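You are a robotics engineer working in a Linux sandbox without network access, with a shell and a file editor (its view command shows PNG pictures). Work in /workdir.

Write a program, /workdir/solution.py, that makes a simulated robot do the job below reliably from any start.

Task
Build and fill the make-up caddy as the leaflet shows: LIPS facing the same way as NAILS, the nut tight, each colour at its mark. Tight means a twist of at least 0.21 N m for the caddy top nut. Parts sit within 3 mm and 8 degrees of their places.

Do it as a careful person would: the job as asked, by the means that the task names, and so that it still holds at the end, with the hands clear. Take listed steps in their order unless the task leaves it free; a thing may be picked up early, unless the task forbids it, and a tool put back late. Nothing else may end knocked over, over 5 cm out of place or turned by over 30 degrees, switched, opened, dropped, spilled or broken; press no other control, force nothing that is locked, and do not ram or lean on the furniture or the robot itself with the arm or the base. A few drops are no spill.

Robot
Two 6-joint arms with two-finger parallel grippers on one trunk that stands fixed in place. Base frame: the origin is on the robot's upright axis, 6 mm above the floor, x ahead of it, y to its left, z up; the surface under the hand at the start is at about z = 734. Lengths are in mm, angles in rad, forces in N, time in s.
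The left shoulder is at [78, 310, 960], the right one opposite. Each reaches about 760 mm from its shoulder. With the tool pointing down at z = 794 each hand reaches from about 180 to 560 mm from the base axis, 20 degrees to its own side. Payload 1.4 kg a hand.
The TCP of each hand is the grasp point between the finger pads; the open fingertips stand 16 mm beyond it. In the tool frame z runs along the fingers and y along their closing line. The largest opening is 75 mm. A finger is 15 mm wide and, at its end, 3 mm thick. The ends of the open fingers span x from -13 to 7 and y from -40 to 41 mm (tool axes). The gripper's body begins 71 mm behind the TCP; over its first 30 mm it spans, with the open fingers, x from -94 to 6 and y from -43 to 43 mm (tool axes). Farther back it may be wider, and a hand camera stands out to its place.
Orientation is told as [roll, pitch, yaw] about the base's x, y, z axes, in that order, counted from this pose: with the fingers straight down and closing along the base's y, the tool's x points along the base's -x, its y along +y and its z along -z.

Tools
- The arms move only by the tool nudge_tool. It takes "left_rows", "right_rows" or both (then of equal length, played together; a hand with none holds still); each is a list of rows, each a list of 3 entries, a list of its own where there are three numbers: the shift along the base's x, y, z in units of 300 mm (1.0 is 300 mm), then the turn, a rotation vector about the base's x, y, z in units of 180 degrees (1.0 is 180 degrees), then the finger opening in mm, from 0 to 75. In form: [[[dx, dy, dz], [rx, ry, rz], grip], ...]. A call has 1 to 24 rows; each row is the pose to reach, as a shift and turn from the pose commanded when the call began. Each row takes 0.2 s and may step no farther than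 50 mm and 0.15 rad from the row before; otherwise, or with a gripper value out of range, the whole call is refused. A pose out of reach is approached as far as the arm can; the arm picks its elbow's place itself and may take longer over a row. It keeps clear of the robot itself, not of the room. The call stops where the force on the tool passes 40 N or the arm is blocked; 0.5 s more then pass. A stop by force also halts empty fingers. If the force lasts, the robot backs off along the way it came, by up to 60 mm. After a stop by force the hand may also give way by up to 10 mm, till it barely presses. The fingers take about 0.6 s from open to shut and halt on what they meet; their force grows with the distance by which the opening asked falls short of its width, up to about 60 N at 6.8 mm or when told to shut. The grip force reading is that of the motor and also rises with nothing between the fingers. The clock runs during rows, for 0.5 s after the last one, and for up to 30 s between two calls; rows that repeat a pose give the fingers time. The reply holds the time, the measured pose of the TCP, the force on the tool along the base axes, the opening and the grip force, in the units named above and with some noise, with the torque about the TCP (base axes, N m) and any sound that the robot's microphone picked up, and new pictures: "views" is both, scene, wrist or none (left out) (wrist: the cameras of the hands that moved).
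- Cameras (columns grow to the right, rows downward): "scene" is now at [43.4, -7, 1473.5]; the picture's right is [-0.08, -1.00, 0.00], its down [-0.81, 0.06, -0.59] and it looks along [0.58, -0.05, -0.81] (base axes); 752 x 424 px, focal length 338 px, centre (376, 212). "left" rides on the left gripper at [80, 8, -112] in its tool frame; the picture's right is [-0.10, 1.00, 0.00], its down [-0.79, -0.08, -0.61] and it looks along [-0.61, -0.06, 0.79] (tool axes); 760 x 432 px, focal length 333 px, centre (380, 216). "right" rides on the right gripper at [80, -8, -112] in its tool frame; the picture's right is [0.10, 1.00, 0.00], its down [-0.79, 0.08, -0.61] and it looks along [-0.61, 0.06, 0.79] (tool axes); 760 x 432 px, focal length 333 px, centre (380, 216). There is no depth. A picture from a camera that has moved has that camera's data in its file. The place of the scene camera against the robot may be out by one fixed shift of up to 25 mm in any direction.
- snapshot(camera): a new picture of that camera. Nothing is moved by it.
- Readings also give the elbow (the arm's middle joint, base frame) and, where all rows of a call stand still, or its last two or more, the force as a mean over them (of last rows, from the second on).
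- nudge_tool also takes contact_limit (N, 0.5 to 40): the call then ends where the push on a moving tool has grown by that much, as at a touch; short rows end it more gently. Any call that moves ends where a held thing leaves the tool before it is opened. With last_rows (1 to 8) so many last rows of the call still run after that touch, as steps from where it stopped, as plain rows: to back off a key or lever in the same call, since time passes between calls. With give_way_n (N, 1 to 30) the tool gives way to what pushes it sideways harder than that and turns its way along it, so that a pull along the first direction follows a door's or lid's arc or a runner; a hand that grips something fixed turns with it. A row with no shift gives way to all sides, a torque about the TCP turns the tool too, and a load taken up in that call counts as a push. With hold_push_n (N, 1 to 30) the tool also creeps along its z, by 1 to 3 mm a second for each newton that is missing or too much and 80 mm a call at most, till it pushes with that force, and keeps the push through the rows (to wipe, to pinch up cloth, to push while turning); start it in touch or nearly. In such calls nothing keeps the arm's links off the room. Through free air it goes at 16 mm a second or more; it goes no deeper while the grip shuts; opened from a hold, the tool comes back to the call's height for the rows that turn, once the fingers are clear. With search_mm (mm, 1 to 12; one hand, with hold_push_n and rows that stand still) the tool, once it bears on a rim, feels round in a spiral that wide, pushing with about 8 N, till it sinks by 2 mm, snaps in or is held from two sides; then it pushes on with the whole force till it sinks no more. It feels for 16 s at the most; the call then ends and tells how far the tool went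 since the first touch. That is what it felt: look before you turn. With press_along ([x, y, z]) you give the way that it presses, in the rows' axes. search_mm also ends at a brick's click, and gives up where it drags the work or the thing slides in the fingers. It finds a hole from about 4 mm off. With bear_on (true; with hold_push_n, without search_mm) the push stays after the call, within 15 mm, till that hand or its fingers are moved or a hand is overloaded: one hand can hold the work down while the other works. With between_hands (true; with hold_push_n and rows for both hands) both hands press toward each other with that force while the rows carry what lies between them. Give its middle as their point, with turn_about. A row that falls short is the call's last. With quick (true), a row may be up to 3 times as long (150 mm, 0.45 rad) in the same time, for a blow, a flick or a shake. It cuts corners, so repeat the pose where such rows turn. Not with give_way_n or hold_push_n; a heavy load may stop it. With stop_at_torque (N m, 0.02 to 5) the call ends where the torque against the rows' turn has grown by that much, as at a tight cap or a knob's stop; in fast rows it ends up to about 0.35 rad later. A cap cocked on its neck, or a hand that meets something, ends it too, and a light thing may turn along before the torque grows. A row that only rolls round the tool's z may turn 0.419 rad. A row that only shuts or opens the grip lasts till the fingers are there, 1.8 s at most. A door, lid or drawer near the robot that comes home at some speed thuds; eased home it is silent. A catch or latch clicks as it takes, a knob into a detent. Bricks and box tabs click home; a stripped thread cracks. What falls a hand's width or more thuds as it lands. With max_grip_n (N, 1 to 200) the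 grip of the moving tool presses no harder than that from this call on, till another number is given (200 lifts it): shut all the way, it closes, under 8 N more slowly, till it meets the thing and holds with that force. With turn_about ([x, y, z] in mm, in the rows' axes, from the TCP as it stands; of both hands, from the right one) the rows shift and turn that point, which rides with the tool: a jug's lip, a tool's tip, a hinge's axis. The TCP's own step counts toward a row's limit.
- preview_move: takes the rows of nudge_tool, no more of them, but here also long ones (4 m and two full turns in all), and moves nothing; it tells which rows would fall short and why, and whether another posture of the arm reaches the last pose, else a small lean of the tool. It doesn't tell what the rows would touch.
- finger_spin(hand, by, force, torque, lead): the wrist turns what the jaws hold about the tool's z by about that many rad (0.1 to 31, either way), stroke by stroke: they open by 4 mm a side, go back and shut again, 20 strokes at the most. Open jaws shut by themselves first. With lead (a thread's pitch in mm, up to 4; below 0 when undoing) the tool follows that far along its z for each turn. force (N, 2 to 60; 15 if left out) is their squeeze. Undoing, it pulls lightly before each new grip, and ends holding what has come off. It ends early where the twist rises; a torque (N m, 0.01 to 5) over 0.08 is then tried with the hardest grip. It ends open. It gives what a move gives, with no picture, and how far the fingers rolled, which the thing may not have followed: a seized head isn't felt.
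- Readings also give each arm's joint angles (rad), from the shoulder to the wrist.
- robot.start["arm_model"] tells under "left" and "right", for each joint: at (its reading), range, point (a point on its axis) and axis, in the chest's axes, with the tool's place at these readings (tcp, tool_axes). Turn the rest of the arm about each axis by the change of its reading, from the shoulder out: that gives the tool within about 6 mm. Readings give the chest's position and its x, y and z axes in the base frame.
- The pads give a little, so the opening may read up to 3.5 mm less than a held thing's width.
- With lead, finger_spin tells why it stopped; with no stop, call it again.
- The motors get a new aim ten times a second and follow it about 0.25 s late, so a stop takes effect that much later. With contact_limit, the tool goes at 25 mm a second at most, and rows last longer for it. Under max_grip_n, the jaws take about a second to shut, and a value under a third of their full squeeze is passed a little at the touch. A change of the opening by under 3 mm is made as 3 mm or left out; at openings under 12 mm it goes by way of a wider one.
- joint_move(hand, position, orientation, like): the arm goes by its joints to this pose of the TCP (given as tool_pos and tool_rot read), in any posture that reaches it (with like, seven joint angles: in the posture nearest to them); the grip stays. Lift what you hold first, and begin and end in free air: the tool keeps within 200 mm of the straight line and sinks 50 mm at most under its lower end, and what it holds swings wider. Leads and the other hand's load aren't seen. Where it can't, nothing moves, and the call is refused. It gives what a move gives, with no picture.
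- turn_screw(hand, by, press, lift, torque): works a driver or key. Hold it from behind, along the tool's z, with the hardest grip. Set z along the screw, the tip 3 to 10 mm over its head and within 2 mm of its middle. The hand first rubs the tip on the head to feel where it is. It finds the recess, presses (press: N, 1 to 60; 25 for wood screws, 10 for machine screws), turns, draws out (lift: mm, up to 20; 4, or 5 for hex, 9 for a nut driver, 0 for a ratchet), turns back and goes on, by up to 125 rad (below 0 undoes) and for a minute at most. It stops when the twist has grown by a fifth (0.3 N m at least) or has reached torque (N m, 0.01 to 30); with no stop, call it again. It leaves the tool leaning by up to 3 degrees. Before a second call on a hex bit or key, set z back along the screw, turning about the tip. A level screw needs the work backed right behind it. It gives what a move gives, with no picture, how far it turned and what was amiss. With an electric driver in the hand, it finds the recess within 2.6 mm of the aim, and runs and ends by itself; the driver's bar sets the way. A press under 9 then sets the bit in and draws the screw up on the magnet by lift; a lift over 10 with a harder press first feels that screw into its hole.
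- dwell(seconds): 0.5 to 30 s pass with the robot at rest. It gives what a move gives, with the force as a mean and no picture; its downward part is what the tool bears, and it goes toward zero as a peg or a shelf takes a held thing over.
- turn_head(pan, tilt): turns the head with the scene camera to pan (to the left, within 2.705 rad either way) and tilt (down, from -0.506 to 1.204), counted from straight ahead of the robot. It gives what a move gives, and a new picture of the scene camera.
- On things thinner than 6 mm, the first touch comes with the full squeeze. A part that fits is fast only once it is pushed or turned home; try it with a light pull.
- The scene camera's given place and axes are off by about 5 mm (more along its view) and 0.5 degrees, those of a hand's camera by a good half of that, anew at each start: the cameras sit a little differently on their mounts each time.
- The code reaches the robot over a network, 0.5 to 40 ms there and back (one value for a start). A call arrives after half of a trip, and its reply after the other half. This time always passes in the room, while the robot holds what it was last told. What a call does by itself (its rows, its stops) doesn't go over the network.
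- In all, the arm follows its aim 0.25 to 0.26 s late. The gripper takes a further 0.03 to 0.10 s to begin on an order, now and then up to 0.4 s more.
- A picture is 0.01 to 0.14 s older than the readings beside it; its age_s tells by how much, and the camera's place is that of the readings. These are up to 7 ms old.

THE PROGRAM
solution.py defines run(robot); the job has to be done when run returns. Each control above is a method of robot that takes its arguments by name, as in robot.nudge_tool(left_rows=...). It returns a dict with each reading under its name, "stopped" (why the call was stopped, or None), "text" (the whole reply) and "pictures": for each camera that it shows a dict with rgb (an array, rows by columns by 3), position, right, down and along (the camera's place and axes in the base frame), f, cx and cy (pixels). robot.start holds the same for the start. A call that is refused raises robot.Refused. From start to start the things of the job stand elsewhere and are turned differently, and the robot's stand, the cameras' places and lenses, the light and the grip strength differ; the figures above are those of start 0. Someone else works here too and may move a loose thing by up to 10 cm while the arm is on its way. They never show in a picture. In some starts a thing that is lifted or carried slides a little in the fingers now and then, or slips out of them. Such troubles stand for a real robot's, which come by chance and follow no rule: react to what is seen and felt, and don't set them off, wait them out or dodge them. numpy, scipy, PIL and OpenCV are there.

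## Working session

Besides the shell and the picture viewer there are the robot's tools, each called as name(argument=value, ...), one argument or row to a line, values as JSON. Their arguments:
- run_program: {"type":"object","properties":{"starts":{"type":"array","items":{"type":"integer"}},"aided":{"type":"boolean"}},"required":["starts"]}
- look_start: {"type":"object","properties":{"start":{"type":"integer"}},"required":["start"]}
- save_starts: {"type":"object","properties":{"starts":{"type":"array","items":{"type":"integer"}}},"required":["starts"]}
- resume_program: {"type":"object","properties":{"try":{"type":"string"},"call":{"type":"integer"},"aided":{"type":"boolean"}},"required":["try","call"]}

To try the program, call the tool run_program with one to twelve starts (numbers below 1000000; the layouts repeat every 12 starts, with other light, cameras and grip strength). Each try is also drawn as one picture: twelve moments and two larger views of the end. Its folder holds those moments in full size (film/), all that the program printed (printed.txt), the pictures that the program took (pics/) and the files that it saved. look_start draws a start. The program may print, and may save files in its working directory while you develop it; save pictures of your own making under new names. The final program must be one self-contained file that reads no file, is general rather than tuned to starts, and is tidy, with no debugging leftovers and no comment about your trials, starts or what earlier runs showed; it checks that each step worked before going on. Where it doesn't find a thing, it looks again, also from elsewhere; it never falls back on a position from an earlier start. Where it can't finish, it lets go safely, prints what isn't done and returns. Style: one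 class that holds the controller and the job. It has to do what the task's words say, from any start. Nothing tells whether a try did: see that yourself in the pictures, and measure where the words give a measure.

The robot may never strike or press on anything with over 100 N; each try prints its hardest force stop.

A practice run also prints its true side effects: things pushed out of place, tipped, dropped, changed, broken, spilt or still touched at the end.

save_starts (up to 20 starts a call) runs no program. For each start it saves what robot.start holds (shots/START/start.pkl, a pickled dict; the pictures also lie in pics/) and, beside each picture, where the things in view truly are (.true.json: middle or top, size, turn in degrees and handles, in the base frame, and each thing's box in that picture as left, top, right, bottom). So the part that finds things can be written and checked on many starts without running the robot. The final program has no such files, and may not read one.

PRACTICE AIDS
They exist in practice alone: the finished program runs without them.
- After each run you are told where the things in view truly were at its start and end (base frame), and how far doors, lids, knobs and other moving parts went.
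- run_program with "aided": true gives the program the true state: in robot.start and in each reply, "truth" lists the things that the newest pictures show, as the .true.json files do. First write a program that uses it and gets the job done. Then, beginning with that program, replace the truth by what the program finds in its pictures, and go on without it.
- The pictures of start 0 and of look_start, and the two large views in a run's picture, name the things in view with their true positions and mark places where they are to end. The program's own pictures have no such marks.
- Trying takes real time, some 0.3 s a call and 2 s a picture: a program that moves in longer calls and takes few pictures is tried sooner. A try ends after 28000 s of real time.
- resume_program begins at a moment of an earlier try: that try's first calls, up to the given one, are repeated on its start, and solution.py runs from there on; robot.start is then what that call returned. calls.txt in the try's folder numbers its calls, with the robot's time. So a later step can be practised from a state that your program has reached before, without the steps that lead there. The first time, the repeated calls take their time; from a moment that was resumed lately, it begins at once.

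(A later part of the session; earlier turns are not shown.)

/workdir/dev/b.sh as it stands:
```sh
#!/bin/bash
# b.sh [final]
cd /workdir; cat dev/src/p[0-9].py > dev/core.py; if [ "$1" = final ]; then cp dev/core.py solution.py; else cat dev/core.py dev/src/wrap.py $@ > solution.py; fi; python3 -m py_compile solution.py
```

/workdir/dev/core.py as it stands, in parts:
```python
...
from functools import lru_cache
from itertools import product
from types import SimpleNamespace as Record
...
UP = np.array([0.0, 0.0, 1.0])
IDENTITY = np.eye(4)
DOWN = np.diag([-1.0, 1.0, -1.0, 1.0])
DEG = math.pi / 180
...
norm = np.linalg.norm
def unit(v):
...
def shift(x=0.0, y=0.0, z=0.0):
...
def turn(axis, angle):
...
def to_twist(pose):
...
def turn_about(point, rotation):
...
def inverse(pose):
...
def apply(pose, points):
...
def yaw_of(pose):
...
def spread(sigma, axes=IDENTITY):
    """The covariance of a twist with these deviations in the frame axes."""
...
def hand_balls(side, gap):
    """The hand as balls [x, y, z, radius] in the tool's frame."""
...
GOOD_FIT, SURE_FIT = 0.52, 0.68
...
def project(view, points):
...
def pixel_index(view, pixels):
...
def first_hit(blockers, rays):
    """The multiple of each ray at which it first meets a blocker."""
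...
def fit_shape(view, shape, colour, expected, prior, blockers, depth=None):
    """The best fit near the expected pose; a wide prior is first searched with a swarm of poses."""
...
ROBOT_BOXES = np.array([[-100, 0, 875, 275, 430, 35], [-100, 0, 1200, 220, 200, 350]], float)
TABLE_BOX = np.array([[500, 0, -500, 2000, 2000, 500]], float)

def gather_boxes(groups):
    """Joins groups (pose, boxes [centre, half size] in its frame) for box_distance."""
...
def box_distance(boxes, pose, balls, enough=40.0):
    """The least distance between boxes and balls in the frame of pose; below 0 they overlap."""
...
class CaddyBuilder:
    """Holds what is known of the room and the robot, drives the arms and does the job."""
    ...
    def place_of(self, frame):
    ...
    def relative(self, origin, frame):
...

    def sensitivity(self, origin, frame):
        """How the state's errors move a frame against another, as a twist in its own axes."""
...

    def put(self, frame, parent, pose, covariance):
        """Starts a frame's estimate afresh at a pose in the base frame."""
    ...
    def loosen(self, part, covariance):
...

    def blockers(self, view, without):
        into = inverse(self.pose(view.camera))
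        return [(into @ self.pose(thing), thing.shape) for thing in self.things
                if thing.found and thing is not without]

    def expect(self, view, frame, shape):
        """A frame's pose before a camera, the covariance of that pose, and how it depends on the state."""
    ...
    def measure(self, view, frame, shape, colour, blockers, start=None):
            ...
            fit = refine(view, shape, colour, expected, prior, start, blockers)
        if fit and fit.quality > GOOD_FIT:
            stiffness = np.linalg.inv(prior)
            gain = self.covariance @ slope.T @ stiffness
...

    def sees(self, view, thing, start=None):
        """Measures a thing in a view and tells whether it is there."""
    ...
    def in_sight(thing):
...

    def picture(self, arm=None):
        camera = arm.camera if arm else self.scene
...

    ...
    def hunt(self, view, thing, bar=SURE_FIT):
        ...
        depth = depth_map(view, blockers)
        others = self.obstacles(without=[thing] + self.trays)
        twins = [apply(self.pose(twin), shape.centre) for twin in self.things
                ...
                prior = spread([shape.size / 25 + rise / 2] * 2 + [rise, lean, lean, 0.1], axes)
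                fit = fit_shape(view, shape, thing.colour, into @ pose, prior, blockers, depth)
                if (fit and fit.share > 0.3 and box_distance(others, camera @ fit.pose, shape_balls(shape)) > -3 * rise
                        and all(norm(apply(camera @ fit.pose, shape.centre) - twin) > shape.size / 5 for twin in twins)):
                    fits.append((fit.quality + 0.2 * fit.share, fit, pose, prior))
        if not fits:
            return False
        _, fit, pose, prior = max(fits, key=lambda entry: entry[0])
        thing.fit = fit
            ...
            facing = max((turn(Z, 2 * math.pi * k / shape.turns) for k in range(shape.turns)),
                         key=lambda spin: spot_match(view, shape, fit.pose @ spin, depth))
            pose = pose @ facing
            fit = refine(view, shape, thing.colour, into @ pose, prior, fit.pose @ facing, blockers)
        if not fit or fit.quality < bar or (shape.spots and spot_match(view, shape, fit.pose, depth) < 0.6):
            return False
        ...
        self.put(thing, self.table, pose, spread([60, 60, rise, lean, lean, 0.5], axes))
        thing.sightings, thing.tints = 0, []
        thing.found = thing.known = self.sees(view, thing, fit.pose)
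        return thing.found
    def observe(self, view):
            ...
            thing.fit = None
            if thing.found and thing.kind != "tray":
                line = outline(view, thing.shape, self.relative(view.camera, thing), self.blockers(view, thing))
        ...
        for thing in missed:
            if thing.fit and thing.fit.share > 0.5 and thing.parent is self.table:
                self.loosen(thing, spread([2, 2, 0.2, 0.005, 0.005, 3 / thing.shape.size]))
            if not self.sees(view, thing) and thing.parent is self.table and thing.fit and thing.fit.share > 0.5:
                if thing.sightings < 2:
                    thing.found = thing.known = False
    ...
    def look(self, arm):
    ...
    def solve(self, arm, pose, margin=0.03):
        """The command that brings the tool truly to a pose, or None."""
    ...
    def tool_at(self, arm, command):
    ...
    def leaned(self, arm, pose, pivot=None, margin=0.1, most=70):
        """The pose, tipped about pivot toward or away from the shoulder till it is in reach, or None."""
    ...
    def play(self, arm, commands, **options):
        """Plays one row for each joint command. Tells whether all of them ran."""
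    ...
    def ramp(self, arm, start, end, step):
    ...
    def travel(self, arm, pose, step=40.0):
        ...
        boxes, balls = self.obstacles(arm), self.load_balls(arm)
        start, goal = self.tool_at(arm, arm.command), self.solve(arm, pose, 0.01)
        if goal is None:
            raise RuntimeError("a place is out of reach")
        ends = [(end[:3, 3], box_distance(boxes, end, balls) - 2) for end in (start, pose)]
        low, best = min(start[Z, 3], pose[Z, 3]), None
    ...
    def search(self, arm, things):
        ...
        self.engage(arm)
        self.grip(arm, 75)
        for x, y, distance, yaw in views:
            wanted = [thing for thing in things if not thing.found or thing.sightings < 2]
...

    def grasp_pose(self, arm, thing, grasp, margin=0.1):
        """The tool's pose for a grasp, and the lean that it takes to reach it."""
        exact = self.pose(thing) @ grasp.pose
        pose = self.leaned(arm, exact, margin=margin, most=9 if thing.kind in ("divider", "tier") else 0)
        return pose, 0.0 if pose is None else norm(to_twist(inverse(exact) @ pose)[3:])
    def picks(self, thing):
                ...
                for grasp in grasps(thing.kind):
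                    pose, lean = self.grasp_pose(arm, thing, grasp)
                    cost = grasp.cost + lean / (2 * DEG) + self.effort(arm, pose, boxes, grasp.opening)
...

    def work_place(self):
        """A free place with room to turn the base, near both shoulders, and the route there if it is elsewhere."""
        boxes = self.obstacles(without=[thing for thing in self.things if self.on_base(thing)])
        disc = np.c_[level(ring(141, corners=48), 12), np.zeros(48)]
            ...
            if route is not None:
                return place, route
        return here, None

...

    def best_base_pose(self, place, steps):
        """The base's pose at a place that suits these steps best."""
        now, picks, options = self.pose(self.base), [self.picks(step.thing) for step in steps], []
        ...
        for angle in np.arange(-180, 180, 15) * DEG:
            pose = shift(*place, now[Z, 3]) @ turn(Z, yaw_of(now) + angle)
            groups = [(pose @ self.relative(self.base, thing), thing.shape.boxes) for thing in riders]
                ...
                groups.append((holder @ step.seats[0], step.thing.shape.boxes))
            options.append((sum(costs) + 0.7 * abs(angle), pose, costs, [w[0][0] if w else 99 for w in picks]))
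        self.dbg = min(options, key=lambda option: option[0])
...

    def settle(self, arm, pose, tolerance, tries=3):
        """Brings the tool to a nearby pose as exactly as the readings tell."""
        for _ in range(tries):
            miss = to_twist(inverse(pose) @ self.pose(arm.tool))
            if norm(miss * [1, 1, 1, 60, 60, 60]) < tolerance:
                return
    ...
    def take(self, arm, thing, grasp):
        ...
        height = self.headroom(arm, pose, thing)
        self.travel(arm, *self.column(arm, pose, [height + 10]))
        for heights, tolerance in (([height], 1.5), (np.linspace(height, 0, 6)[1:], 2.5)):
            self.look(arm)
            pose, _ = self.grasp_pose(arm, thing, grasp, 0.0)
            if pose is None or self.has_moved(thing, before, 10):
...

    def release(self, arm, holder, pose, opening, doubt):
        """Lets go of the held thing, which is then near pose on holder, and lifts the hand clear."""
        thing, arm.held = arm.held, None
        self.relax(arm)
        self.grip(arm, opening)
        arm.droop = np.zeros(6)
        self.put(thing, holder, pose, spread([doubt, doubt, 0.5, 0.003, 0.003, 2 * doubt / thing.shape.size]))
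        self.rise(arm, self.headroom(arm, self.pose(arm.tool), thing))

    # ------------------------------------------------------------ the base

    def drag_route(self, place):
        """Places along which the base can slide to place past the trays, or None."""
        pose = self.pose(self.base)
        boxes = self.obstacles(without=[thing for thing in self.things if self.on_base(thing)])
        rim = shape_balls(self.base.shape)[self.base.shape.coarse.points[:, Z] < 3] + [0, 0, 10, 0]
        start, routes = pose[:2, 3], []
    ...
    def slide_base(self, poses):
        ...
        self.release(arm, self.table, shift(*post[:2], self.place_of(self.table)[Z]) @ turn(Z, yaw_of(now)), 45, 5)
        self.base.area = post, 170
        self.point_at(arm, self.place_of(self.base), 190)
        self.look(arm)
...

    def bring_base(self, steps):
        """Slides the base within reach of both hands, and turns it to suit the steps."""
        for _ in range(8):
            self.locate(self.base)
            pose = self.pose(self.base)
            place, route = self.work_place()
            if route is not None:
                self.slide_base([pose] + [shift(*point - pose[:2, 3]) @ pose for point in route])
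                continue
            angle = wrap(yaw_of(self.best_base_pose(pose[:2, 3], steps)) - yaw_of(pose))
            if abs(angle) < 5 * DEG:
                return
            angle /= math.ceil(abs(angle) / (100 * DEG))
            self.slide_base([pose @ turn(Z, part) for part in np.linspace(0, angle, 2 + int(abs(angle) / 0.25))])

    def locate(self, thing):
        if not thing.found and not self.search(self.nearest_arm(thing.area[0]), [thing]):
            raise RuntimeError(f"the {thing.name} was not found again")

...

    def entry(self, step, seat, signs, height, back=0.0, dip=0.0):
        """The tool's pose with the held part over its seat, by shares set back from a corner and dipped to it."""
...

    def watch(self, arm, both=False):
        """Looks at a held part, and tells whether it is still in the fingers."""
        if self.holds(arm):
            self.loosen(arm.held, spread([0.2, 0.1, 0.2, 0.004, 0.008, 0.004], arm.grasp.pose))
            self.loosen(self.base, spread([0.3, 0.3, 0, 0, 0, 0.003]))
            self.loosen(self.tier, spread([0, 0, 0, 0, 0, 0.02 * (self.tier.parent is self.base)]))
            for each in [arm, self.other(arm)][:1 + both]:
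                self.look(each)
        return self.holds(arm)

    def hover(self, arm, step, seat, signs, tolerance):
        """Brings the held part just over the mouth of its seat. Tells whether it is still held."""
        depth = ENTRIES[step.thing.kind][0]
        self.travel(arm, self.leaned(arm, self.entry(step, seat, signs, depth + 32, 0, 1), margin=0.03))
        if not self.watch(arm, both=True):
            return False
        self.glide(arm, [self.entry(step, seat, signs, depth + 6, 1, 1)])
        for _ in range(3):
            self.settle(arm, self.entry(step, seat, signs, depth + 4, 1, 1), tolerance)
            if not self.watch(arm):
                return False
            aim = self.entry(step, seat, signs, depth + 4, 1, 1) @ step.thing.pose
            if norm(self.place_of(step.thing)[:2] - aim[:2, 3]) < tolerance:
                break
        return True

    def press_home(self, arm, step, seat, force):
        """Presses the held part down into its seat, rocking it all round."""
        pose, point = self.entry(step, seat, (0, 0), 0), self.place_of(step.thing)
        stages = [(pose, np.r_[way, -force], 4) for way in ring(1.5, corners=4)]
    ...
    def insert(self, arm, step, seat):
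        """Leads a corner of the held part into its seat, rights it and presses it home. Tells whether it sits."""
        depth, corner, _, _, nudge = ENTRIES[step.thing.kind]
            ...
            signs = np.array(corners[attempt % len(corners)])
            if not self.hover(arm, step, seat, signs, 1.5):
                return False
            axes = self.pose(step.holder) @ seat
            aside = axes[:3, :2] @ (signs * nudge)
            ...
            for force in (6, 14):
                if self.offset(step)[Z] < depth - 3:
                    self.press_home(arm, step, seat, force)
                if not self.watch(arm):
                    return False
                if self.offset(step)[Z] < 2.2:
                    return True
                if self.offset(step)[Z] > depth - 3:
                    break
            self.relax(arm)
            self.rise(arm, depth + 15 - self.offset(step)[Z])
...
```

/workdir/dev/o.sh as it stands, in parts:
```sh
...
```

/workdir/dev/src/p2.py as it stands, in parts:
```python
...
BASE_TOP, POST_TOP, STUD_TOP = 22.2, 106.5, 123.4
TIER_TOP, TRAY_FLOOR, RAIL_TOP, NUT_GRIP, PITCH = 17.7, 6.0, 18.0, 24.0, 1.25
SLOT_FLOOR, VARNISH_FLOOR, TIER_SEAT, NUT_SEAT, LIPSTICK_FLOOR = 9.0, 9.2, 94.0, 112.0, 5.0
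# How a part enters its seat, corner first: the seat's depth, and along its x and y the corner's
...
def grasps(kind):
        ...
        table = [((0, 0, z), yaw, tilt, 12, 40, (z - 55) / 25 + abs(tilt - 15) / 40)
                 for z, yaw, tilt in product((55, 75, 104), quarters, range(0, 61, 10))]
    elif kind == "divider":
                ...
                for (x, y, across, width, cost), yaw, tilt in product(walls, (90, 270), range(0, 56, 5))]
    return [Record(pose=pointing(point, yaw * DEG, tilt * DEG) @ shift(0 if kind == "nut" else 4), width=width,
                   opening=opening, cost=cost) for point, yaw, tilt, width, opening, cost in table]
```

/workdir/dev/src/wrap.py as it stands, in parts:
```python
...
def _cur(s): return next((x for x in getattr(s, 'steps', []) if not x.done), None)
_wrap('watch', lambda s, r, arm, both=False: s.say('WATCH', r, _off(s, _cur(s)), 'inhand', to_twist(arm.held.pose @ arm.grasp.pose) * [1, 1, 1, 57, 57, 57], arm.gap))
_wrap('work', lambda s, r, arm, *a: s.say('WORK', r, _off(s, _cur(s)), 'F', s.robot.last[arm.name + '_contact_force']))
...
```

```bash
cd /workdir; dev/o.sh 015_start0 'HOVER|WATCH|WORK|END|UPSET|!!|STROKE|FREE|TIGHT|\] B |cpu' | sed -E "s/inhand.*//; s/'name.*'centre'//; s/'size.*'yaw'//; s/, 'tilt.*\}//" | cut -c1-170 | sed -n '4,100p'
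```

```text
[406] WATCH True [-0.7 0.7 17.2] [-0.5 0. -0.2] 
[407] WORK True [-0.6 1.3 7.5] [-0.2 -0.1 -0.5] F [0.1, -0.2, 0.6]
[409] WATCH True [-0.3 1.1 7.7] [-0.1 -0.2 -0.5] 
[411] STROKE 0 True 28 [-0.32, 0.04, 0.05] [1.1, -1.2, 3.7] [-1.4 -5.2 13.9 -4.9 -3.8 -19.2] [-1.7 0.7 6.] -1.8296530900461445
[415] FREE 0.8 [0.3 -0.5 5.7] [-0. 0.2 0.] ([{: [333.0, 27.0, 865.0], : 149.0], [-76.0, -76.0])
[418] STROKE 1 True 28 [-0.38, -0.18, 0.12] [1.1, -1.6, 2.0] [-1.8 -4.3 14. -7.8 -4.6 -20.] [2. -0.8 5.2] -1.8262601459622563
[422] FREE 0.74 [0.2 -0.5 5.1] [0.1 0.1 0.] ([{: [333.0, 27.0, 864.0], : -66.0], [-76.0, -76.0])
[425] STROKE 2 True 28 [-0.25, -0.02, 0.09] [3.1, -3.8, 0.6] [-2.4 -7.2 16.1 -7.7 -5.2 -23.1] [1. -0.2 4.8] -1.8228238965203356
[429] FREE 0.78 [0.1 -0.3 4.3] [-0.1 0.2 0.] ([{: [333.0, 27.0, 864.0], : 80.0], [-76.0, -76.0])
[432] STROKE 3 True 28 [0.15, 0.25, 0.08] [2.8, -3.2, 3.7] [-1.3 6.6 15.4 -11.1 -5.1 -13.3] [0.8 -1.2 3.6] -1.8327247590045765
[436] FREE 0.77 [0.4 -0.5 3.5] [0.1 0.1 0.] ([{: [333.0, 27.0, 863.0], : -135.0], [-76.0, -76.0])
[439] STROKE 4 True 28 [-0.18, -0.01, 0.08] [0.6, 0.4, 1.6] [-0.2 -5.7 13.4 -4. -4.8 -18.6] [1.6 -0.6 2.9] -1.8269807917117038
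[443] FREE 0.68 [0.1 -0.4 2.6] [0.1 -0. 0.] ([{: [333.0, 27.0, 862.0], : 11.0], [-76.0, -76.0])
[446] STROKE 5 True 28 [-0.12, 0.05, 0.09] [1.6, -2.1, 2.1] [-0.6 -2. 11.5 -3.6 -1. -16.3] [1.4 -0.7 2.1] -1.8290758842391508
[450] FREE 0.83 [0.3 -0.5 2.3] [0.1 0.1 0.] ([{: [332.0, 27.0, 862.0], : 157.0], [-76.0, -76.0])
[453] STROKE 6 True 28 [0.11, 0.2, 0.08] [2.9, -3.1, 3.9] [-2.4 3.4 16.5 -13.1 -1. -20.1] [0.8 -0.6 1.6] -1.8249073552733501
[457] FREE 0.73 [0.3 -0.4 1.1] [0. 0.1 0.] ([{: [333.0, 27.0, 861.0], : -56.0], [-76.0, -76.0])
[460] STROKE 7 True 28 [-0.34, 0.01, 0.06] [1.5, -2.0, 3.0] [-3.5 3.4 12.5 -7.9 -5.5 -19.] [0.5 -0.1 0.5] -1.8262403822957431
[464] FREE 0.7 [0. -0.5 0.7] [0.1 -0. 0.] ([{: [332.0, 27.0, 860.0], : 93.0], [-76.0, -76.0])
[467] STROKE 8 True 28 [-0.13, 0.19, 0.03] [2.9, -3.0, 2.9] [-3.4 1.4 12.5 -6.4 -1.3 -19.3] [0.1 -0.3 0.2] -1.8254652857658669
[471] FREE 0.83 [0.3 -0.5 0.2] [0.1 0.1 0.] ([{: [332.0, 27.0, 859.0], : -121.0], [-76.0, -76.0])
[474] STROKE 9 True 28 [0.31, 0.36, 0.11] [3.6, -4.7, 3.0] [2.2 -1.3 14.6 -7.8 -3.2 -20.7] [3.8 -2. -0.4] -1.823550228690399
[478] FREE 0.75 [0.3 -0.4 -0.5] [0. 0.1 0.] ([{: [332.0, 27.0, 859.0], : 23.0], [-76.0, -76.0])
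!! 481 nudge_tool {'stopped': 'stopped in row 3 (left hand): the torque grew by the amount asked; the commanded pose is now the measured one'}
[481] STROKE 10 False 28 [0.14, 0.11, 0.09] [-0.2, 1.0, 0.1] [0. 0. 0. 0. 0. 0.] [5.6 3.3 -1.] -1.3669121744145196
[482] UPSET nut
[483] WATCH True [4.6 -2.1 -1.8] [0.5 -0.6 2.8] 
[483] B [322.3 26.7 734.2] yaw -43.9 tilt 0.0 ([], [-134.0, -134.0])
[484] TIGHT 0.02 0.005 [-0.1, -0.04, 0.19] [-1.7 -4.6 6.5 -2.7 -2. -18.4]
[485] TIGHT 0.04 0.008 [-0.14, -0.19, 0.32] [-2.1 -7.8 11. -4.2 -1.4 -36.4]
[486] TIGHT 0.06 0.011 [-0.48, -0.34, 0.34] [-1.7 -10.7 15.6 -5.2 -1.7 -52.2]
[487] TIGHT 0.08 0.015 [-0.43, -0.45, 0.51] [-1.5 -14. 20.9 -7.7 -1.6 -68.3]
[488] TIGHT 0.1 0.029 [-0.18, -0.37, 0.56] [-0.8 -15.1 22.2 -8.2 -0.1 -72.9]
[489] TIGHT 0.13 0.061 [-0.42, -0.57, 0.5] [-0.2 -13.1 20.1 -8. 1.6 -69.4]
[490] TIGHT 0.16 0.082 [-0.55, -0.57, 0.53] [0. -17.6 27.1 -14. 3.4 -78.2]
[491] TIGHT 0.2 0.136 [-0.36, -0.5, 0.48] [-1.7 -13.4 20.8 -10.3 3.7 -67.5]
!! 492 nudge_tool {'stopped': 'stopped in row 3 (left hand): the held thing left the tool; the commanded pose is now the measured one'}
[492] TIGHT 0.25 0.262 [0.0, -0.01, -0.01] [0. 0. 0. 0. 0. 0.]
[492] WATCH False [-3.2 8. -2.9] [3.1 0.4 2.9] 
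[492] B [322.3 26.7 734.2] yaw -43.9 tilt 0.0 ([], [-134.0, -134.0])
[509] HOVER brown lipstick [1 1]
[512] WATCH True [0. -3. 47.3] [-7.6 7.6 3.2] 
[517] WATCH True [-3.6 -3.6 16.9] [-7.9 9. 0.4] 
[521] WATCH True [-4.9 -5.2 16.7] [-8.1 8.9 -0.2] 
[525] WATCH True [-3.4 -3.9 18.5] [-8. 8.5 -0.] 
[527] WORK True [16.4 15.4 11.5] [2.4 -3.5 1.] F [-1.2, 1.7, 4.5]
[528] WATCH True [18. 15.1 11.] [2.7 -4.2 1.4] 
[530] HOVER brown lipstick [1 -1]
[533] WATCH True [3.1 -1.5 50.4] [7.4 7.1 -0.4] 
[535] WATCH True [-3.1 1.4 19.] [8.2 8.3 -0.2] 
[537] WORK True [-1.1 -14.5 -5.9] [-2. 0.5 -0.9] F [3.4, 2.4, 0.4]
[538] WORK True [-15.8 -15.7 -15.8] [-2.1 3.6 -0.7] F [1.5, -0.3, -0.7]
[539] WATCH True [-16.7 -16.8 -17.6] [-1.7 4.3 -1.] 
[543] END -0.25 [0. 0. 0.] [-0. -0. 0.]
[555] HOVER purple lipstick [1 1]
[558] WATCH True [-3.4 3.6 44.9] [-7. 9. -0.5] 
[563] WATCH True [-2.1 -0.4 15.] [-7.3 7.7 -0.1] 
[566] WATCH True [-2.4 -1.9 18.8] [-7.9 7.7 -0.2] 
[568] WORK True [10.5 -0.2 11.2] [-0.3 -1.7 0.8] F [-0.2, 0.2, 7.6]
[569] WATCH True [10.8 -1.4 10.7] [-1. -2.5 1.7] 
[571] HOVER purple lipstick [1 -1]
[574] WATCH True [-1.1 -2.3 53.3] [8.4 7.3 -0.] 
[579] WATCH True [-2.3 2.4 20.3] [8.2 8. 0.6] 
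[581] WORK True [11.6 -14. 11.1] [-3.1 -2. 1.1] F [-0.4, 1.5, 6.2]
[582] WATCH True [11.2 -15.4 11.2] [-3.3 -2.1 0.9] 
[584] HOVER purple lipstick [-1 1]
[587] WATCH True [-2.7 1. 41.1] [-7.6 -7.2 0.6] 
[592] WATCH True [0.5 -2.2 17.5] [-8.2 -8.2 -0.5] 
[596] WATCH True [1.2 -4.2 21.9] [-8.1 -8.2 -0.3] 
[600] WATCH True [2.9 -1.9 19.] [-7.9 -8.4 -0.4] 
[602] WORK True [-9.8 2.4 10.5] [-0.3 1.5 -0.4] F [0.4, 0.2, 6.2]
[603] WATCH True [-11.1 3. 10.3] [0.5 1.6 -0.2] 
[605] HOVER purple lipstick [-1 -1]
[608] WATCH True [-1.4 -1.9 53.8] [6.8 -7.2 0.1] 
[613] WATCH True [2. 2.5 19.] [8.3 -8.3 0.1] 
[615] WORK True [-12.4 -15.1 11.] [-3.4 1.9 -0.9] F [1.3, -0.1, 6.0]
[616] WATCH True [-13.9 -15.9 11.] [-3.4 1.7 -1.1] 
[618] HOVER purple lipstick [1 1]
[621] WATCH True [0.4 1.9 43.7] [-7.3 7.7 0.] 
[626] WATCH True [-2.1 -1.8 19.5] [-8. 8. -0.1] 
[628] WORK True [7.5 1.9 10.] [-0. -1.6 0.6] F [-3.4, -2.8, 5.4]
[629] WATCH True [8.6 0.8 10.1] [-0.2 -1.9 0.7] 
[631] HOVER purple lipstick [1 -1]
[634] WATCH True [-1.7 -1.2 51.5] [7.5 7.1 -0.1] 
[636] WATCH True [-3.7 3. 19.4] [8.5 8. 0.2] 
[639] WATCH True [-2.2 4.2 19.] [8.5 8. -0.1] 
[643] WATCH True [-3.2 3.3 14.8] [8.4 8.1 -0.1] 
[645] WORK True [14.5 -15. 11.7] [-2.8 -2.4 0.7] F [1.2, 2.7, 6.0]
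[646] WATCH True [13.6 -16.2 11.2] [-2.9 -2.4 0.6] 
[648] cpu 29 01:06:09 01:25:57
```

```bash
cd /workdir/dev
python3 - <<'E'
from ed import *
sub('p1','from itertools import product','from itertools import groupby, product')
sub('p2','= 9.0, 9.2, 94.0, 112.0, 5.0','= 9.0, 9.2, 93.8, 111.3, 4.8')
sub('p2','NUT_GRIP, PITCH = 17.7, 6.0, 18.0, 24.0, 1.25','NUT_GRIP = 17.7, 6.0, 18.0, 22.0')
sub('p2','shift(0 if kind == "nut" else 4)','shift(2 if kind == "nut" else 4)')
sub('p2','product((55, 75, 104), quarters','product((55, 75, 104, 113), quarters')
fn('p3','''
def spot_match(view, shape, pose, blockers):
    """How well the colours at a shape's marks correlate with the true ones; one half if too few show."""
    points = apply(pose, np.reshape([at for _, at in shape.spots], (-1, 3)))
    index = pixel_index(view, project(view, points))
    shown = (view.covered[index] == 0) & (first_hit(blockers, points) > 0.99)
    if shown.sum() <= len(shown) / 2:
        return 0.5
    true = cv2.cvtColor(np.float32([[MARK_TINTS[colour] for colour, _ in shape.spots]]), cv2.COLOR_HSV2RGB)[0]
    a, b = (unit((rgb[shown] - rgb[shown].mean(0)).ravel()) for rgb in (true, view.rgb[index] / view.white))
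    return float(a @ b)
''')
sub('p4','''        if fit and fit.quality > GOOD_FIT:
            stiffness''','''        if fit and spot_match(view, shape, fit.pose, blockers) < 0.2:
            fit.quality = 0.0
        if fit and fit.quality > GOOD_FIT:
            stiffness''')
fn('p4','''
    def blockers(self, view, without):
        into, riders = inverse(self.pose(view.camera)), self.riders(without)
        return [(into @ self.pose(thing), thing.shape) for thing in self.things
                if self.placed(thing) and thing is not without or thing in riders[1:] and without.known]
''')
fn('p4','''
    def blockers(self, view, without):
        into = inverse(self.pose(view.camera))
        return [(into @ self.pose(thing), thing.shape) for thing in self.things
                if self.placed(thing) and thing is not without]
''')
sub('p4','''    def sensitivity(self''','''    def riders(self, thing):
        """A thing and all that sits on it."""
        return [thing] + [rider for other in self.things if other.parent is thing for rider in self.riders(other)]

    def placed(self, thing):
        """Whether a thing has been found, and so has what it sits on."""
        return thing.found and (thing.parent not in self.things or self.placed(thing.parent))

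    def sensitivity(self''')
rm('p5','on_base')
for f in ('p5','p6'): sub(f,'[thing for thing in self.things if self.on_base(thing)]','self.riders(self.base)',0)
sub('p4','if thing.found and thing.kind != "tray":','if self.placed(thing) and thing.kind != "tray":')
sub('p4','others = self.obstacles(without=[thing] + self.trays)','''others = self.obstacles(without=self.riders(thing) + self.trays)
        load = [(self.relative(thing, rider), rider.shape) for rider in self.riders(thing)[1:]]''')
sub('p4','''                fit = fit_shape(view, shape, thing.colour, into @ pose, prior, blockers, depth)
''','''                hiding = blockers + [(into @ pose @ at, rider) for at, rider in load]
                fit = fit_shape(view, shape, thing.colour, into @ pose, prior, hiding, depth)
''')
sub('p4','fit, pose, prior))','fit, pose, prior, hiding))')
sub('p4','_, fit, pose, prior = max','_, fit, pose, prior, blockers = max')
sub('p4','fit.pose @ spin, depth))','fit.pose @ spin, blockers))')
sub('p4','fit.pose, depth) < 0.6','fit.pose, blockers) < 0.6')
sub('p4','''        thing.sightings, thing.tints = 0, []
''','''        thing.sightings, thing.tints, thing.found = 0, [], True
''')
sub('p4','''            if not self.sees(view, thing) and thing.parent is self.table and thing.fit and thing.fit.share > 0.5:
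                if thing.sightings < 2:''','''            if not self.sees(view, thing) and self.should_show(thing):
                if thing.sightings < 2:''')
sub('p4','''            if thing.fit and thing.fit.share > 0.5 and thing.parent is self.table:
''','''            if self.should_show(thing):
''')
sub('p4','''    def picture(self''','''    def should_show(self, thing):
        """Whether the last view had to show a loose thing well."""
        return thing.parent is self.table and thing.fit and (thing.fit.share > 0.5 or thing.fit.length > 500)

    def picture(self''')
sub('p4','''        start, goal = self.tool_at(arm, arm.command), self.solve(arm, pose, 0.01)
        if goal is None:
            raise RuntimeError("a place is out of reach")
''','''        start, (goal,) = self.tool_at(arm, arm.command), self.commands_for(arm, [pose])
''')
sub('p5','''        self.grip(arm, 75)
        for x, y''','''        if not arm.held:
            self.grip(arm, 75)
        for x, y''')
sub('p5','''    def grasp_pose(self, arm, thing, grasp, margin=0.1):
        """The tool's pose for a grasp, and the lean that it takes to reach it."""
        exact = self.pose(thing) @ grasp.pose
''','''    def grasp_pose(self, arm, thing, exact, margin=0.1):
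        """The tool's pose nearest to the exact one of a grasp, and the lean between them."""
''')
fn('p5','''
    def picks(self, thing, at=None):
        """The ways to pick a thing up where it is (or at a pose), as (cost, arm, grasp), the best first."""
        boxes, at, ways = self.obstacles(without=[thing]), self.pose(thing) if at is None else at, []
        own = gather_boxes([(IDENTITY, thing.shape.boxes)])
        for arm in self.arms:
            if norm(at[:2, 3] - arm.shoulder.pose[:2, 3]) < 730:
                body = hand_balls(arm.side, 50)
                for grasp in grasps(thing.kind):
                    pose, lean = self.grasp_pose(arm, thing, at @ grasp.pose)
                    cost = grasp.cost + lean / (2 * DEG) + self.effort(arm, pose, boxes, grasp.opening)
                    if cost < math.inf and box_distance(own, grasp.pose, body[body[:, 3] > 0]) > 5:
                        ways.append((cost, arm, grasp))
        return sorted(ways, key=lambda way: way[0])
''')
sub('p6','self.grasp_pose(arm, thing, grasp)','self.grasp_pose(arm, thing, self.pose(thing) @ grasp.pose, 0.08)')
sub('p6','self.grasp_pose(arm, thing, grasp, 0.0)','self.grasp_pose(arm, thing, self.pose(thing) @ grasp.pose, 0.0)')
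sub('p6','''        self.travel(arm, *self.column(arm, pose, [height + 10]))
''','''        if not self.travel(arm, *self.column(arm, pose, [height + 10])):
            return False
''')
sub('p6','tolerance, tries=3','tolerance, tries=2')
sub('p6','miss = to_twist(inverse(pose) @ self.pose(arm.tool))\n            if norm(miss * [1, 1, 1, 60, 60, 60])','miss = to_twist(inverse(pose) @ self.pose(arm.tool))\n            if norm(miss * [1, 1, 0.6, 60, 60, 60])')
sub('p6','(([height], 1.5),','(([height], 2.0),')
fn('p6','''
    def release(self, arm, holder, pose, opening, doubt):
        """Lets go of the held thing, which is then near pose on holder, and lifts the hand clear."""
        thing = arm.held
        self.relax(arm)
        self.unclasp(arm, holder, pose, opening, doubt)
        arm.droop = np.zeros(6)
        self.rise(arm, self.headroom(arm, self.pose(arm.tool), thing))

    def unclasp(self, arm, holder, pose, opening, doubt):
        thing, arm.held = arm.held, None
        self.grip(arm, opening)
        rise, lean = (0.5, 0.003) if holder is self.table else (2.0, 0.02)
        self.put(thing, holder, pose, spread([doubt, doubt, rise, lean, lean, 0.02 + 2 * doubt / thing.shape.size]))
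        thing.area = pose[:3, 3], 170
''')
sub('p6','        self.base.area = post, 170\n','')
fn('p7','''
    def watch(self, arm, both=False):
        """Looks at the held part and at the base."""
        if not self.holds(arm):
            raise RuntimeError("it slipped out of the fingers")
        self.loosen(arm.held, spread([0.2, 0.1, 0.2, 0.004, 0.008, 0.004], arm.grasp.pose))
        self.loosen(self.base, spread([0.3, 0.3, 0, 0, 0, 0.003]))
        self.loosen(self.tier, spread([0, 0, 0, 0, 0, 0.015 * (self.tier.parent is self.base)]))
        for each in [arm, self.other(arm)][:1 + both]:
            self.look(each)
''')
fn('p7','''
    def hover(self, arm, step, seat, signs, tolerance):
        """Brings the held part just over the mouth of its seat. Tells whether it got there."""
        self.locate(self.base)
        self.engage(arm)
        depth, before = ENTRIES[step.thing.kind][0], self.pose(self.base)
        arrived = self.travel(arm, self.leaned(arm, self.entry(step, seat, signs, depth + 32, 0, 1), margin=0.03))
        self.watch(arm, both=True)
        if not arrived or self.has_moved(self.base, before, 12):
            return False
        self.glide(arm, [self.entry(step, seat, signs, depth + 6, 1, 1)])
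        for _ in range(3):
            self.settle(arm, self.entry(step, seat, signs, depth + 5, 1, 1), tolerance)
            self.watch(arm)
            aim = self.entry(step, seat, signs, depth + 5, 1, 1) @ step.thing.pose
            if norm(self.place_of(step.thing)[:2] - aim[:2, 3]) < tolerance:
                break
        return self.base.found
''')
sub('p7','''            if not self.hover(arm, step, seat, signs, 1.5):
                return False
''','''            if not self.hover(arm, step, seat, signs, 1.5):
                continue
''')
sub('p7','''                if self.offset(step)[Z] < depth - 3:
                    self.press_home(arm, step, seat, force)
                if not self.watch(arm):
                    return False
                if self.offset(step)[Z] < 2.2:
                    return True
                if self.offset(step)[Z] > depth - 3:
                    break
''','''                if self.is_near(step, 5, depth - 3):
                    self.press_home(arm, step, seat, force)
                self.watch(arm)
                if self.is_near(step, 2.5, 2.2):
                    self.release(arm, step.holder, self.pose(step.holder) @ seat, arm.grasp.width + 10, 0.4)
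                    return True
                if not self.is_near(step, 3, depth - 3):
                    break
''')
sub('p7','''    def entry(self''','''    def is_near(self, step, aside, above):
        offset = self.offset(step)
        return norm(offset[:2]) < aside and -4 < offset[Z] < above and norm(offset[3:5]) < 7 * DEG

    def entry(self''')
sub('p7','Leads a corner of the held part into its seat, rights it and presses it home. Tells whether it sits.','Leads a corner of the held part into its seat, rights it, presses it home and lets go if it sits.')
E
cat > src/p8.py <<'E'

    # ------------------------------------------------------------ the nut

    def orbit(self, arm, pose):
        """Commands that carry a tool pose clockwise round the post, as far as the wrist allows."""
        post = self.pose(self.base)
        middle = self.heading(arm, post[:3, 3]) - yaw_of(pose @ DOWN)
        commands = [self.solve(arm, post @ turn(Z, middle + angle) @ inverse(post) @ pose, 0.1)
                    for angle in np.linspace(1.7, -1.7, 25)]
        runs = [list(run) for lacking, run in groupby(commands, lambda q: q is None) if not lacking]
        if max(map(len, runs), default=0) < 5:
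            raise RuntimeError("the post is out of reach")
        return np.array(max(runs, key=len))

    def start_nut(self, arm, step):
        """Sets the held nut on the stud. Tells whether it sank onto the thread."""
        for _ in range(6):
            first = self.tool_at(arm, self.orbit(arm, self.entry(step, step.seats[0], (0, 0), 15))[0])
            seat = shift(z=NUT_SEAT) @ turn(Z, yaw_of(inverse(self.pose(self.base)) @ first @ self.nut.pose))
            if not self.hover(arm, step, seat, (0, 0), 1.2):
                continue
            for sway in ([(0, 0)] * 3, ring(1, corners=6)):
                pose = self.entry(step, seat, (0, 0), 8)
                self.work(arm, self.place_of(self.nut), [(pose, np.r_[way, -1.5], 4) for way in [*sway, (0, 0)]])
                self.watch(arm)
                if self.is_near(step, 2.5, 10):
                    return True
            self.rise(arm, 15)
        return False

    def resists(self, arm):
        """Twists the nut with about 0.55 N m, leaning on it so that the base holds. Tells whether it stood."""
        pose, place = self.tool_at(arm, arm.q + arm.droop), self.place_of(self.nut)
        goal, = self.commands_for(arm, [turn_about(place, -0.085 * UP) @ pose])
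        self.play(arm, list(np.linspace(arm.command, goal + self.push(arm, place, -5 * UP), 6)[[1, 2, 3, 4, 5, 5]]))
        return self.holds(arm) and abs(arm.command[5] - arm.q[5]) > 0.056

    def stroke(self, arm, step, commands):
        """Turns the held nut along commands. Tells whether it came tight."""
        commands = commands + self.push(arm, self.place_of(self.nut), -2 * UP)
        while len(commands) > 1 and self.holds(arm):
            rows = self.ramp(arm, arm.command, commands[1], 44) + list(commands[2:])
            ran = self.play(arm, rows[:24], stop_at_torque=0.33)
            if self.holds(arm) and (not ran or self.offset(step)[Z] < 1.5) and self.resists(arm):
                return True
            commands = commands[len(commands) if ran else 1 + norm(commands - arm.q, axis=1).argmin():]
        return False

    def tighten(self, arm, step):
        """Turns the held nut down, stroke by stroke, and lets go. Tells whether it came tight."""
        upright = grasps("nut")[0]
        commands = self.orbit(arm, self.entry(step, step.seats[0], (0, 0), self.offset(step)[Z]))
        for strokes_left in range(40, -1, -1):
            tight = self.stroke(arm, step, commands)
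            on_post = self.pose(self.base) @ shift(z=NUT_SEAT + np.clip(self.offset(step)[Z], 0, 8))
            if tight or not strokes_left:
                self.release(arm, self.base, on_post, 46, 0.3)
                self.loosen(self.base, spread([3, 3, 0, 0, 0, 0.15]))
                return tight
            self.unclasp(arm, self.base, on_post, 46, 0.3)
            commands = self.orbit(arm, on_post @ upright.pose)
            back = commands[:1 + norm(commands - arm.q, axis=1).argmin():2][::-1]
            self.play(arm, self.ramp(arm, arm.command, back[0], 40) + list(back[1:]), quick=True)
            self.shake(arm, back[-1], 2.0, 8)
            self.look(arm)
            if not self.base.found:
                self.rise(arm, 40)
                return False
            commands = self.orbit(arm, self.pose(self.base) @ shift(z=self.nut.pose[Z, 3]) @ upright.pose)
            spin = turn(Z, yaw_of(self.relative(self.nut, arm.tool) @ DOWN))
            self.clasp(arm, self.nut, Record(pose=spin @ upright.pose, width=upright.width))
            if not self.holds(arm):
                raise RuntimeError("it came off the post")
E
cat > src/p9.py <<'E'

    # ------------------------------------------------------------ setbacks

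    def free_spots(self, thing):
        """Upright poses for a thing on bare table, clear of the base's turning circle, the handiest first."""
        radius = norm(thing.shape.coarse.points[:, :2], axis=1).max() + 12
        boxes, table = self.obstacles(without=[thing]), self.pose(self.table)
        disc = np.c_[level(np.vstack([ring(radius), ring(radius / 2)]), 12), np.zeros(32)]
        spots = [table @ shift(x, y) for x, y in product(range(280, 561, 40), range(-360, 361, 40))]
        spots = [spot for spot in spots if box_distance(boxes, spot, disc) > 11
                 and norm(spot[:3, 3] - self.place_of(self.base)) > 150 + radius]
        spots.sort(key=lambda spot: 0.3 * norm(spot[:3, 3] - self.place_of(thing))
                   + min(abs(norm(spot[:2, 3] - arm.shoulder.pose[:2, 3]) - 380) for arm in self.arms))
        return [spot @ turn(Z, yaw * DEG) for spot in spots[:12] for yaw in range(0, 360, 20)]

    def set_down(self, arm, spots):
        """Stands the held thing on the first of the spots that the arm reaches with ease."""
        thing, boxes = arm.held, self.obstacles()
        costs = [self.effort(arm, spot @ inverse(thing.pose), boxes, arm.gap + 12) + 0.01 * k
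                 for k, spot in enumerate(spots)]
        if min(costs, default=math.inf) == math.inf:
            raise RuntimeError("there is no place to set it down")
        spot = spots[np.argmin(costs)]
        self.engage(arm)
        self.travel(arm, *self.column(arm, spot @ inverse(thing.pose), [25]))
        self.watch(arm)
        self.glide(arm, self.column(arm, spot @ inverse(thing.pose), [5]))
        self.work(arm, spot[:3, 3], [(*self.column(arm, spot @ inverse(thing.pose), [0]), -UP, 12)])
        self.watch(arm)
        spot = shift(*self.place_of(thing)[:2] - spot[:2, 3]) @ spot
        self.release(arm, self.table, spot, arm.grasp.width + 12, 2)
        self.look(arm)

    def lose(self, thing):
        """Notes that a thing has fallen somewhere near its last place."""
        thing.area = self.place_of(thing), 220
        thing.found, thing.known, thing.fallen = False, False, True
        self.put(thing, self.table, self.pose(thing), spread(np.zeros(6)))

    def free_hands(self):
        for arm in self.arms:
            if arm.held and self.holds(arm):
                self.set_down(arm, self.free_spots(arm.held))
            if arm.held:
                thing, arm.held = arm.held, None
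                self.lose(thing)

    def restage(self, step, picks):
        """Moves a part to where it can be taken in a way that suits its seat."""
        thing, boxes = step.thing, self.obstacles(without=[step.thing])
        goals = [self.pose(step.holder) @ seat for seat in step.seats]
        spots = self.free_spots(thing)
        for _ in range(40):
            way = self.plan(picks, spots, boxes)
            if way.cost == math.inf:
                break
            spot = spots.pop(way.goal)
            if self.plan(self.picks(thing, spot), goals, boxes).cost < AWKWARD:
                if self.take(way.arm, thing, way.grasp):
                    self.rise(way.arm, 30)
                    self.set_down(way.arm, [spot] + spots)
                return True
        return False

    # ------------------------------------------------------------ the job

    def sits(self, step):
        """Checks by eye that a part is in its seat; if it is not, it counts as fallen."""
        thing, arm = step.thing, next(arm for arm in self.arms if arm.busy)
        for yaw in (None, 0, 60, -60):
            if yaw is None or self.point_at(arm, self.place_of(thing), 170, yaw * DEG):
                self.look(arm)
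                self.locate(self.base)
                if self.in_sight(thing) and self.is_near(step, 2.5, 2.8):
                    return True
        self.lose(thing)
        return False

    def attempt(self, step, last):
        """Tries a step once, or prepares it. Tells whether the step is done."""
        thing = step.thing
        self.free_hands()
        self.locate(self.base)
        self.locate(thing)
        picks = self.picks(thing)
        way = self.plan(picks, [self.pose(step.holder) @ seat for seat in step.seats], self.obstacles(without=[thing]))
        if way.cost > (1e9 if last else AWKWARD):
            if picks and not thing.fallen and self.bring_base([step]) or self.restage(step, picks):
                return False
            if way.cost == math.inf:
                raise RuntimeError("it cannot be taken where it is")
        on_post = thing is self.nut and thing.parent is self.base
        if not self.take(way.arm, thing, way.grasp):
            return False
        if not on_post:
            self.rise(way.arm, 30)
        if thing is self.nut:
            return (on_post or self.start_nut(way.arm, step)) and self.tighten(way.arm, step) and self.sits(step)
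        return self.insert(way.arm, step, step.seats[way.goal]) and self.sits(step)

    def complete(self, step):
        for count in range(10):
            try:
                step.done = self.attempt(step, count > 4)
            except RuntimeError as trouble:
                print(f"Setback with the {step.thing.name}: {trouble}.")
            if step.done:
                return
        raise RuntimeError(f"the {step.thing.name} could not be put in")

    def run(self):
        try:
            self.survey()
            self.steps = self.list_steps()
            self.bring_base(self.steps)
            for step in self.steps:
                self.complete(step)
            print("The caddy is built and filled.")
        except (RuntimeError, self.robot.Refused) as trouble:
            missing = ", ".join(step.thing.name for step in self.steps if not step.done)
            print(f"Stopped: {trouble}. Not done: {missing or 'all steps'}.")
        try:
            self.free_hands()
            for arm in self.arms:
                if arm.busy:
                    self.park(arm)
        except (RuntimeError, self.robot.Refused) as trouble:
            print(f"The hands could not be cleared: {trouble}.")


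def run(robot):
    CaddyBuilder(robot).run()
E
python3 - <<'E'
from ed import *
fn('p6','''
    def bring_base(self, steps):
        """Slides the base within reach of both hands and turns it to suit the steps. Tells whether it moved."""
        before = self.pose(self.base)
        for _ in range(8):
            self.locate(self.base)
            pose = self.pose(self.base)
            route = self.work_route()
            if route is not None:
                self.slide_base([pose] + [shift(*point - pose[:2, 3]) @ pose for point in route])
                continue
            angle = self.best_turn(steps)
            if abs(angle) < 5 * DEG:
                break
            angle /= math.ceil(abs(angle) / (100 * DEG))
            self.slide_base([pose @ turn(Z, part) for part in np.linspace(0, angle, 2 + int(abs(angle) / 0.25))])
        return self.has_moved(self.base, before, 10)
''')
sub('p5','def work_place(self):','def work_route(self):')
sub('p5','''"""A free place with room to turn the base, near both shoulders, and the route there if it is elsewhere."""''','''"""The base's route to a place near both shoulders with room to turn, or None if it is well placed."""''')
sub('p5','''                return place, route
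        return here, None''','''                return route
        return None''')
sub('p5','''def best_base_pose(self, place, steps):
        """The base's pose at a place that suits these steps best."""''','''def best_turn(self, steps):
        """The turn of the base that suits these steps best."""''')
sub('p5','pose = shift(*place, now[Z, 3]) @ turn(Z, yaw_of(now) + angle)','pose = now @ turn(Z, angle)')
sub('p5','0.7 * abs(angle), pose, costs','0.7 * abs(angle), angle, costs')
sub('p4','''TABLE_BOX =''','''AWKWARD = 11.0  # the cost of a way of handling beyond which a better one is prepared
TABLE_BOX =''')
sub('wrap',"s.say('WATCH', r, ","s.say('WATCH', ")
E
cat >> src/wrap.py <<'E'
_wrap('sits', lambda s, r, st: s.say('SITS', st.thing.name, r, st.thing.fit and round(st.thing.fit.quality, 2), _off(s, st)))
_wrap('resists', lambda s, r, arm: s.say('RESISTS', r, s.robot.last[arm.name + '_ft_torque'], (arm.command - arm.q) * 1e3, arm.gap))
_wrap('stroke', lambda s, r, arm, st, c: s.say('STROKE', r, len(c), s.robot.last[arm.name + '_ft_torque'], round((arm.command - arm.q)[5] * 1e3), s.offset(st)[:3]))
_wrap('best_turn', lambda s, r, steps: s.say('TURN', round(r / DEG), s.show(s.base), np.array(s.dbg[2])))
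_wrap('lose', None, lambda s, t: s.say('LOST', t.name, s.show(t)))
_wrap('restage', lambda s, r, *a: s.say('RESTAGED', r), lambda s, st, p: s.say('RESTAGE', st.thing.name, len(p)))
_wrap('set_down', None, lambda s, arm, sp: s.say('SETDOWN', arm.held.name))
_wrap('survey', lambda s, r: s.say('SURVEYED'))
def _attempt(s, st, last):
    try: return CaddyBuilder.attempt(s, st, last)
    except Exception as e: s.say('SETBACK', st.thing.name, e, [f.name for f in traceback.extract_tb(e.__traceback__) if f.name != 'f'][2:]); raise
Dev.attempt = _attempt
E
./b.sh; cat > t9.py <<'E'
from rp import *
for run in ['011_start2','011_start0','015_start0']:
  out=[]
  for n in list(pics(run))[2::5]:
    d,v=restore(run,n,True)
    for t in (d.base,d.tier):
        if t.found:
            B=d.blockers(v,t);e,p,_=d.expect(v,t,t.shape);f=fit_shape(v,t.shape,t.colour,e,p,B)
            if f and f.quality>.5:
                m=[spot_match(v,t.shape,f.pose@turn(Z,2*math.pi*k/t.shape.turns),B) for k in range(t.shape.turns)]
                if m[0]!=.5: out.append(f'{n}{t.name[0]} {m[0]:.2f}/{max(x if x!=.5 else -1 for x in m[1:]):.1f}')
  print(run,*out,sep='; ')
E
python3 t9.py
```

```text
011_start2; 10b 0.98/-0.7; 21b 0.88/-0.5; 31b 0.93/0.0; 54b 0.97/-0.6; 54t 0.94/-0.5; 137t 0.93/-0.5
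011_start0; 10b 0.95/0.1; 21b 0.97/0.1; 31b 0.79/0.2; 43b 0.92/0.5; 54t 0.81/-0.1; 69t 0.87/-0.3; 102t 0.91/-0.4; 146t 0.94/-0.2; 196b 0.95/-0.7
015_start0; 408t 0.74/-0.3; 436t 0.73/-0.3; 471t 0.72/-0.2
```

```bash
cd /workdir/dev; python3 - <<'E'
from ed import *
sub('p3','one half if too few show','0.4 if too few show')
sub('p3','''/ 2:
        return 0.5''','''/ 2:
        return 0.4''')
sub('p4','fit.pose, blockers) < 0.6','fit.pose, blockers) < 0.55')
E
./b.sh; python3 -m pyflakes ../solution.py 2>&1 | head -5
```

```text
python3.13: No module named pyflakes
```

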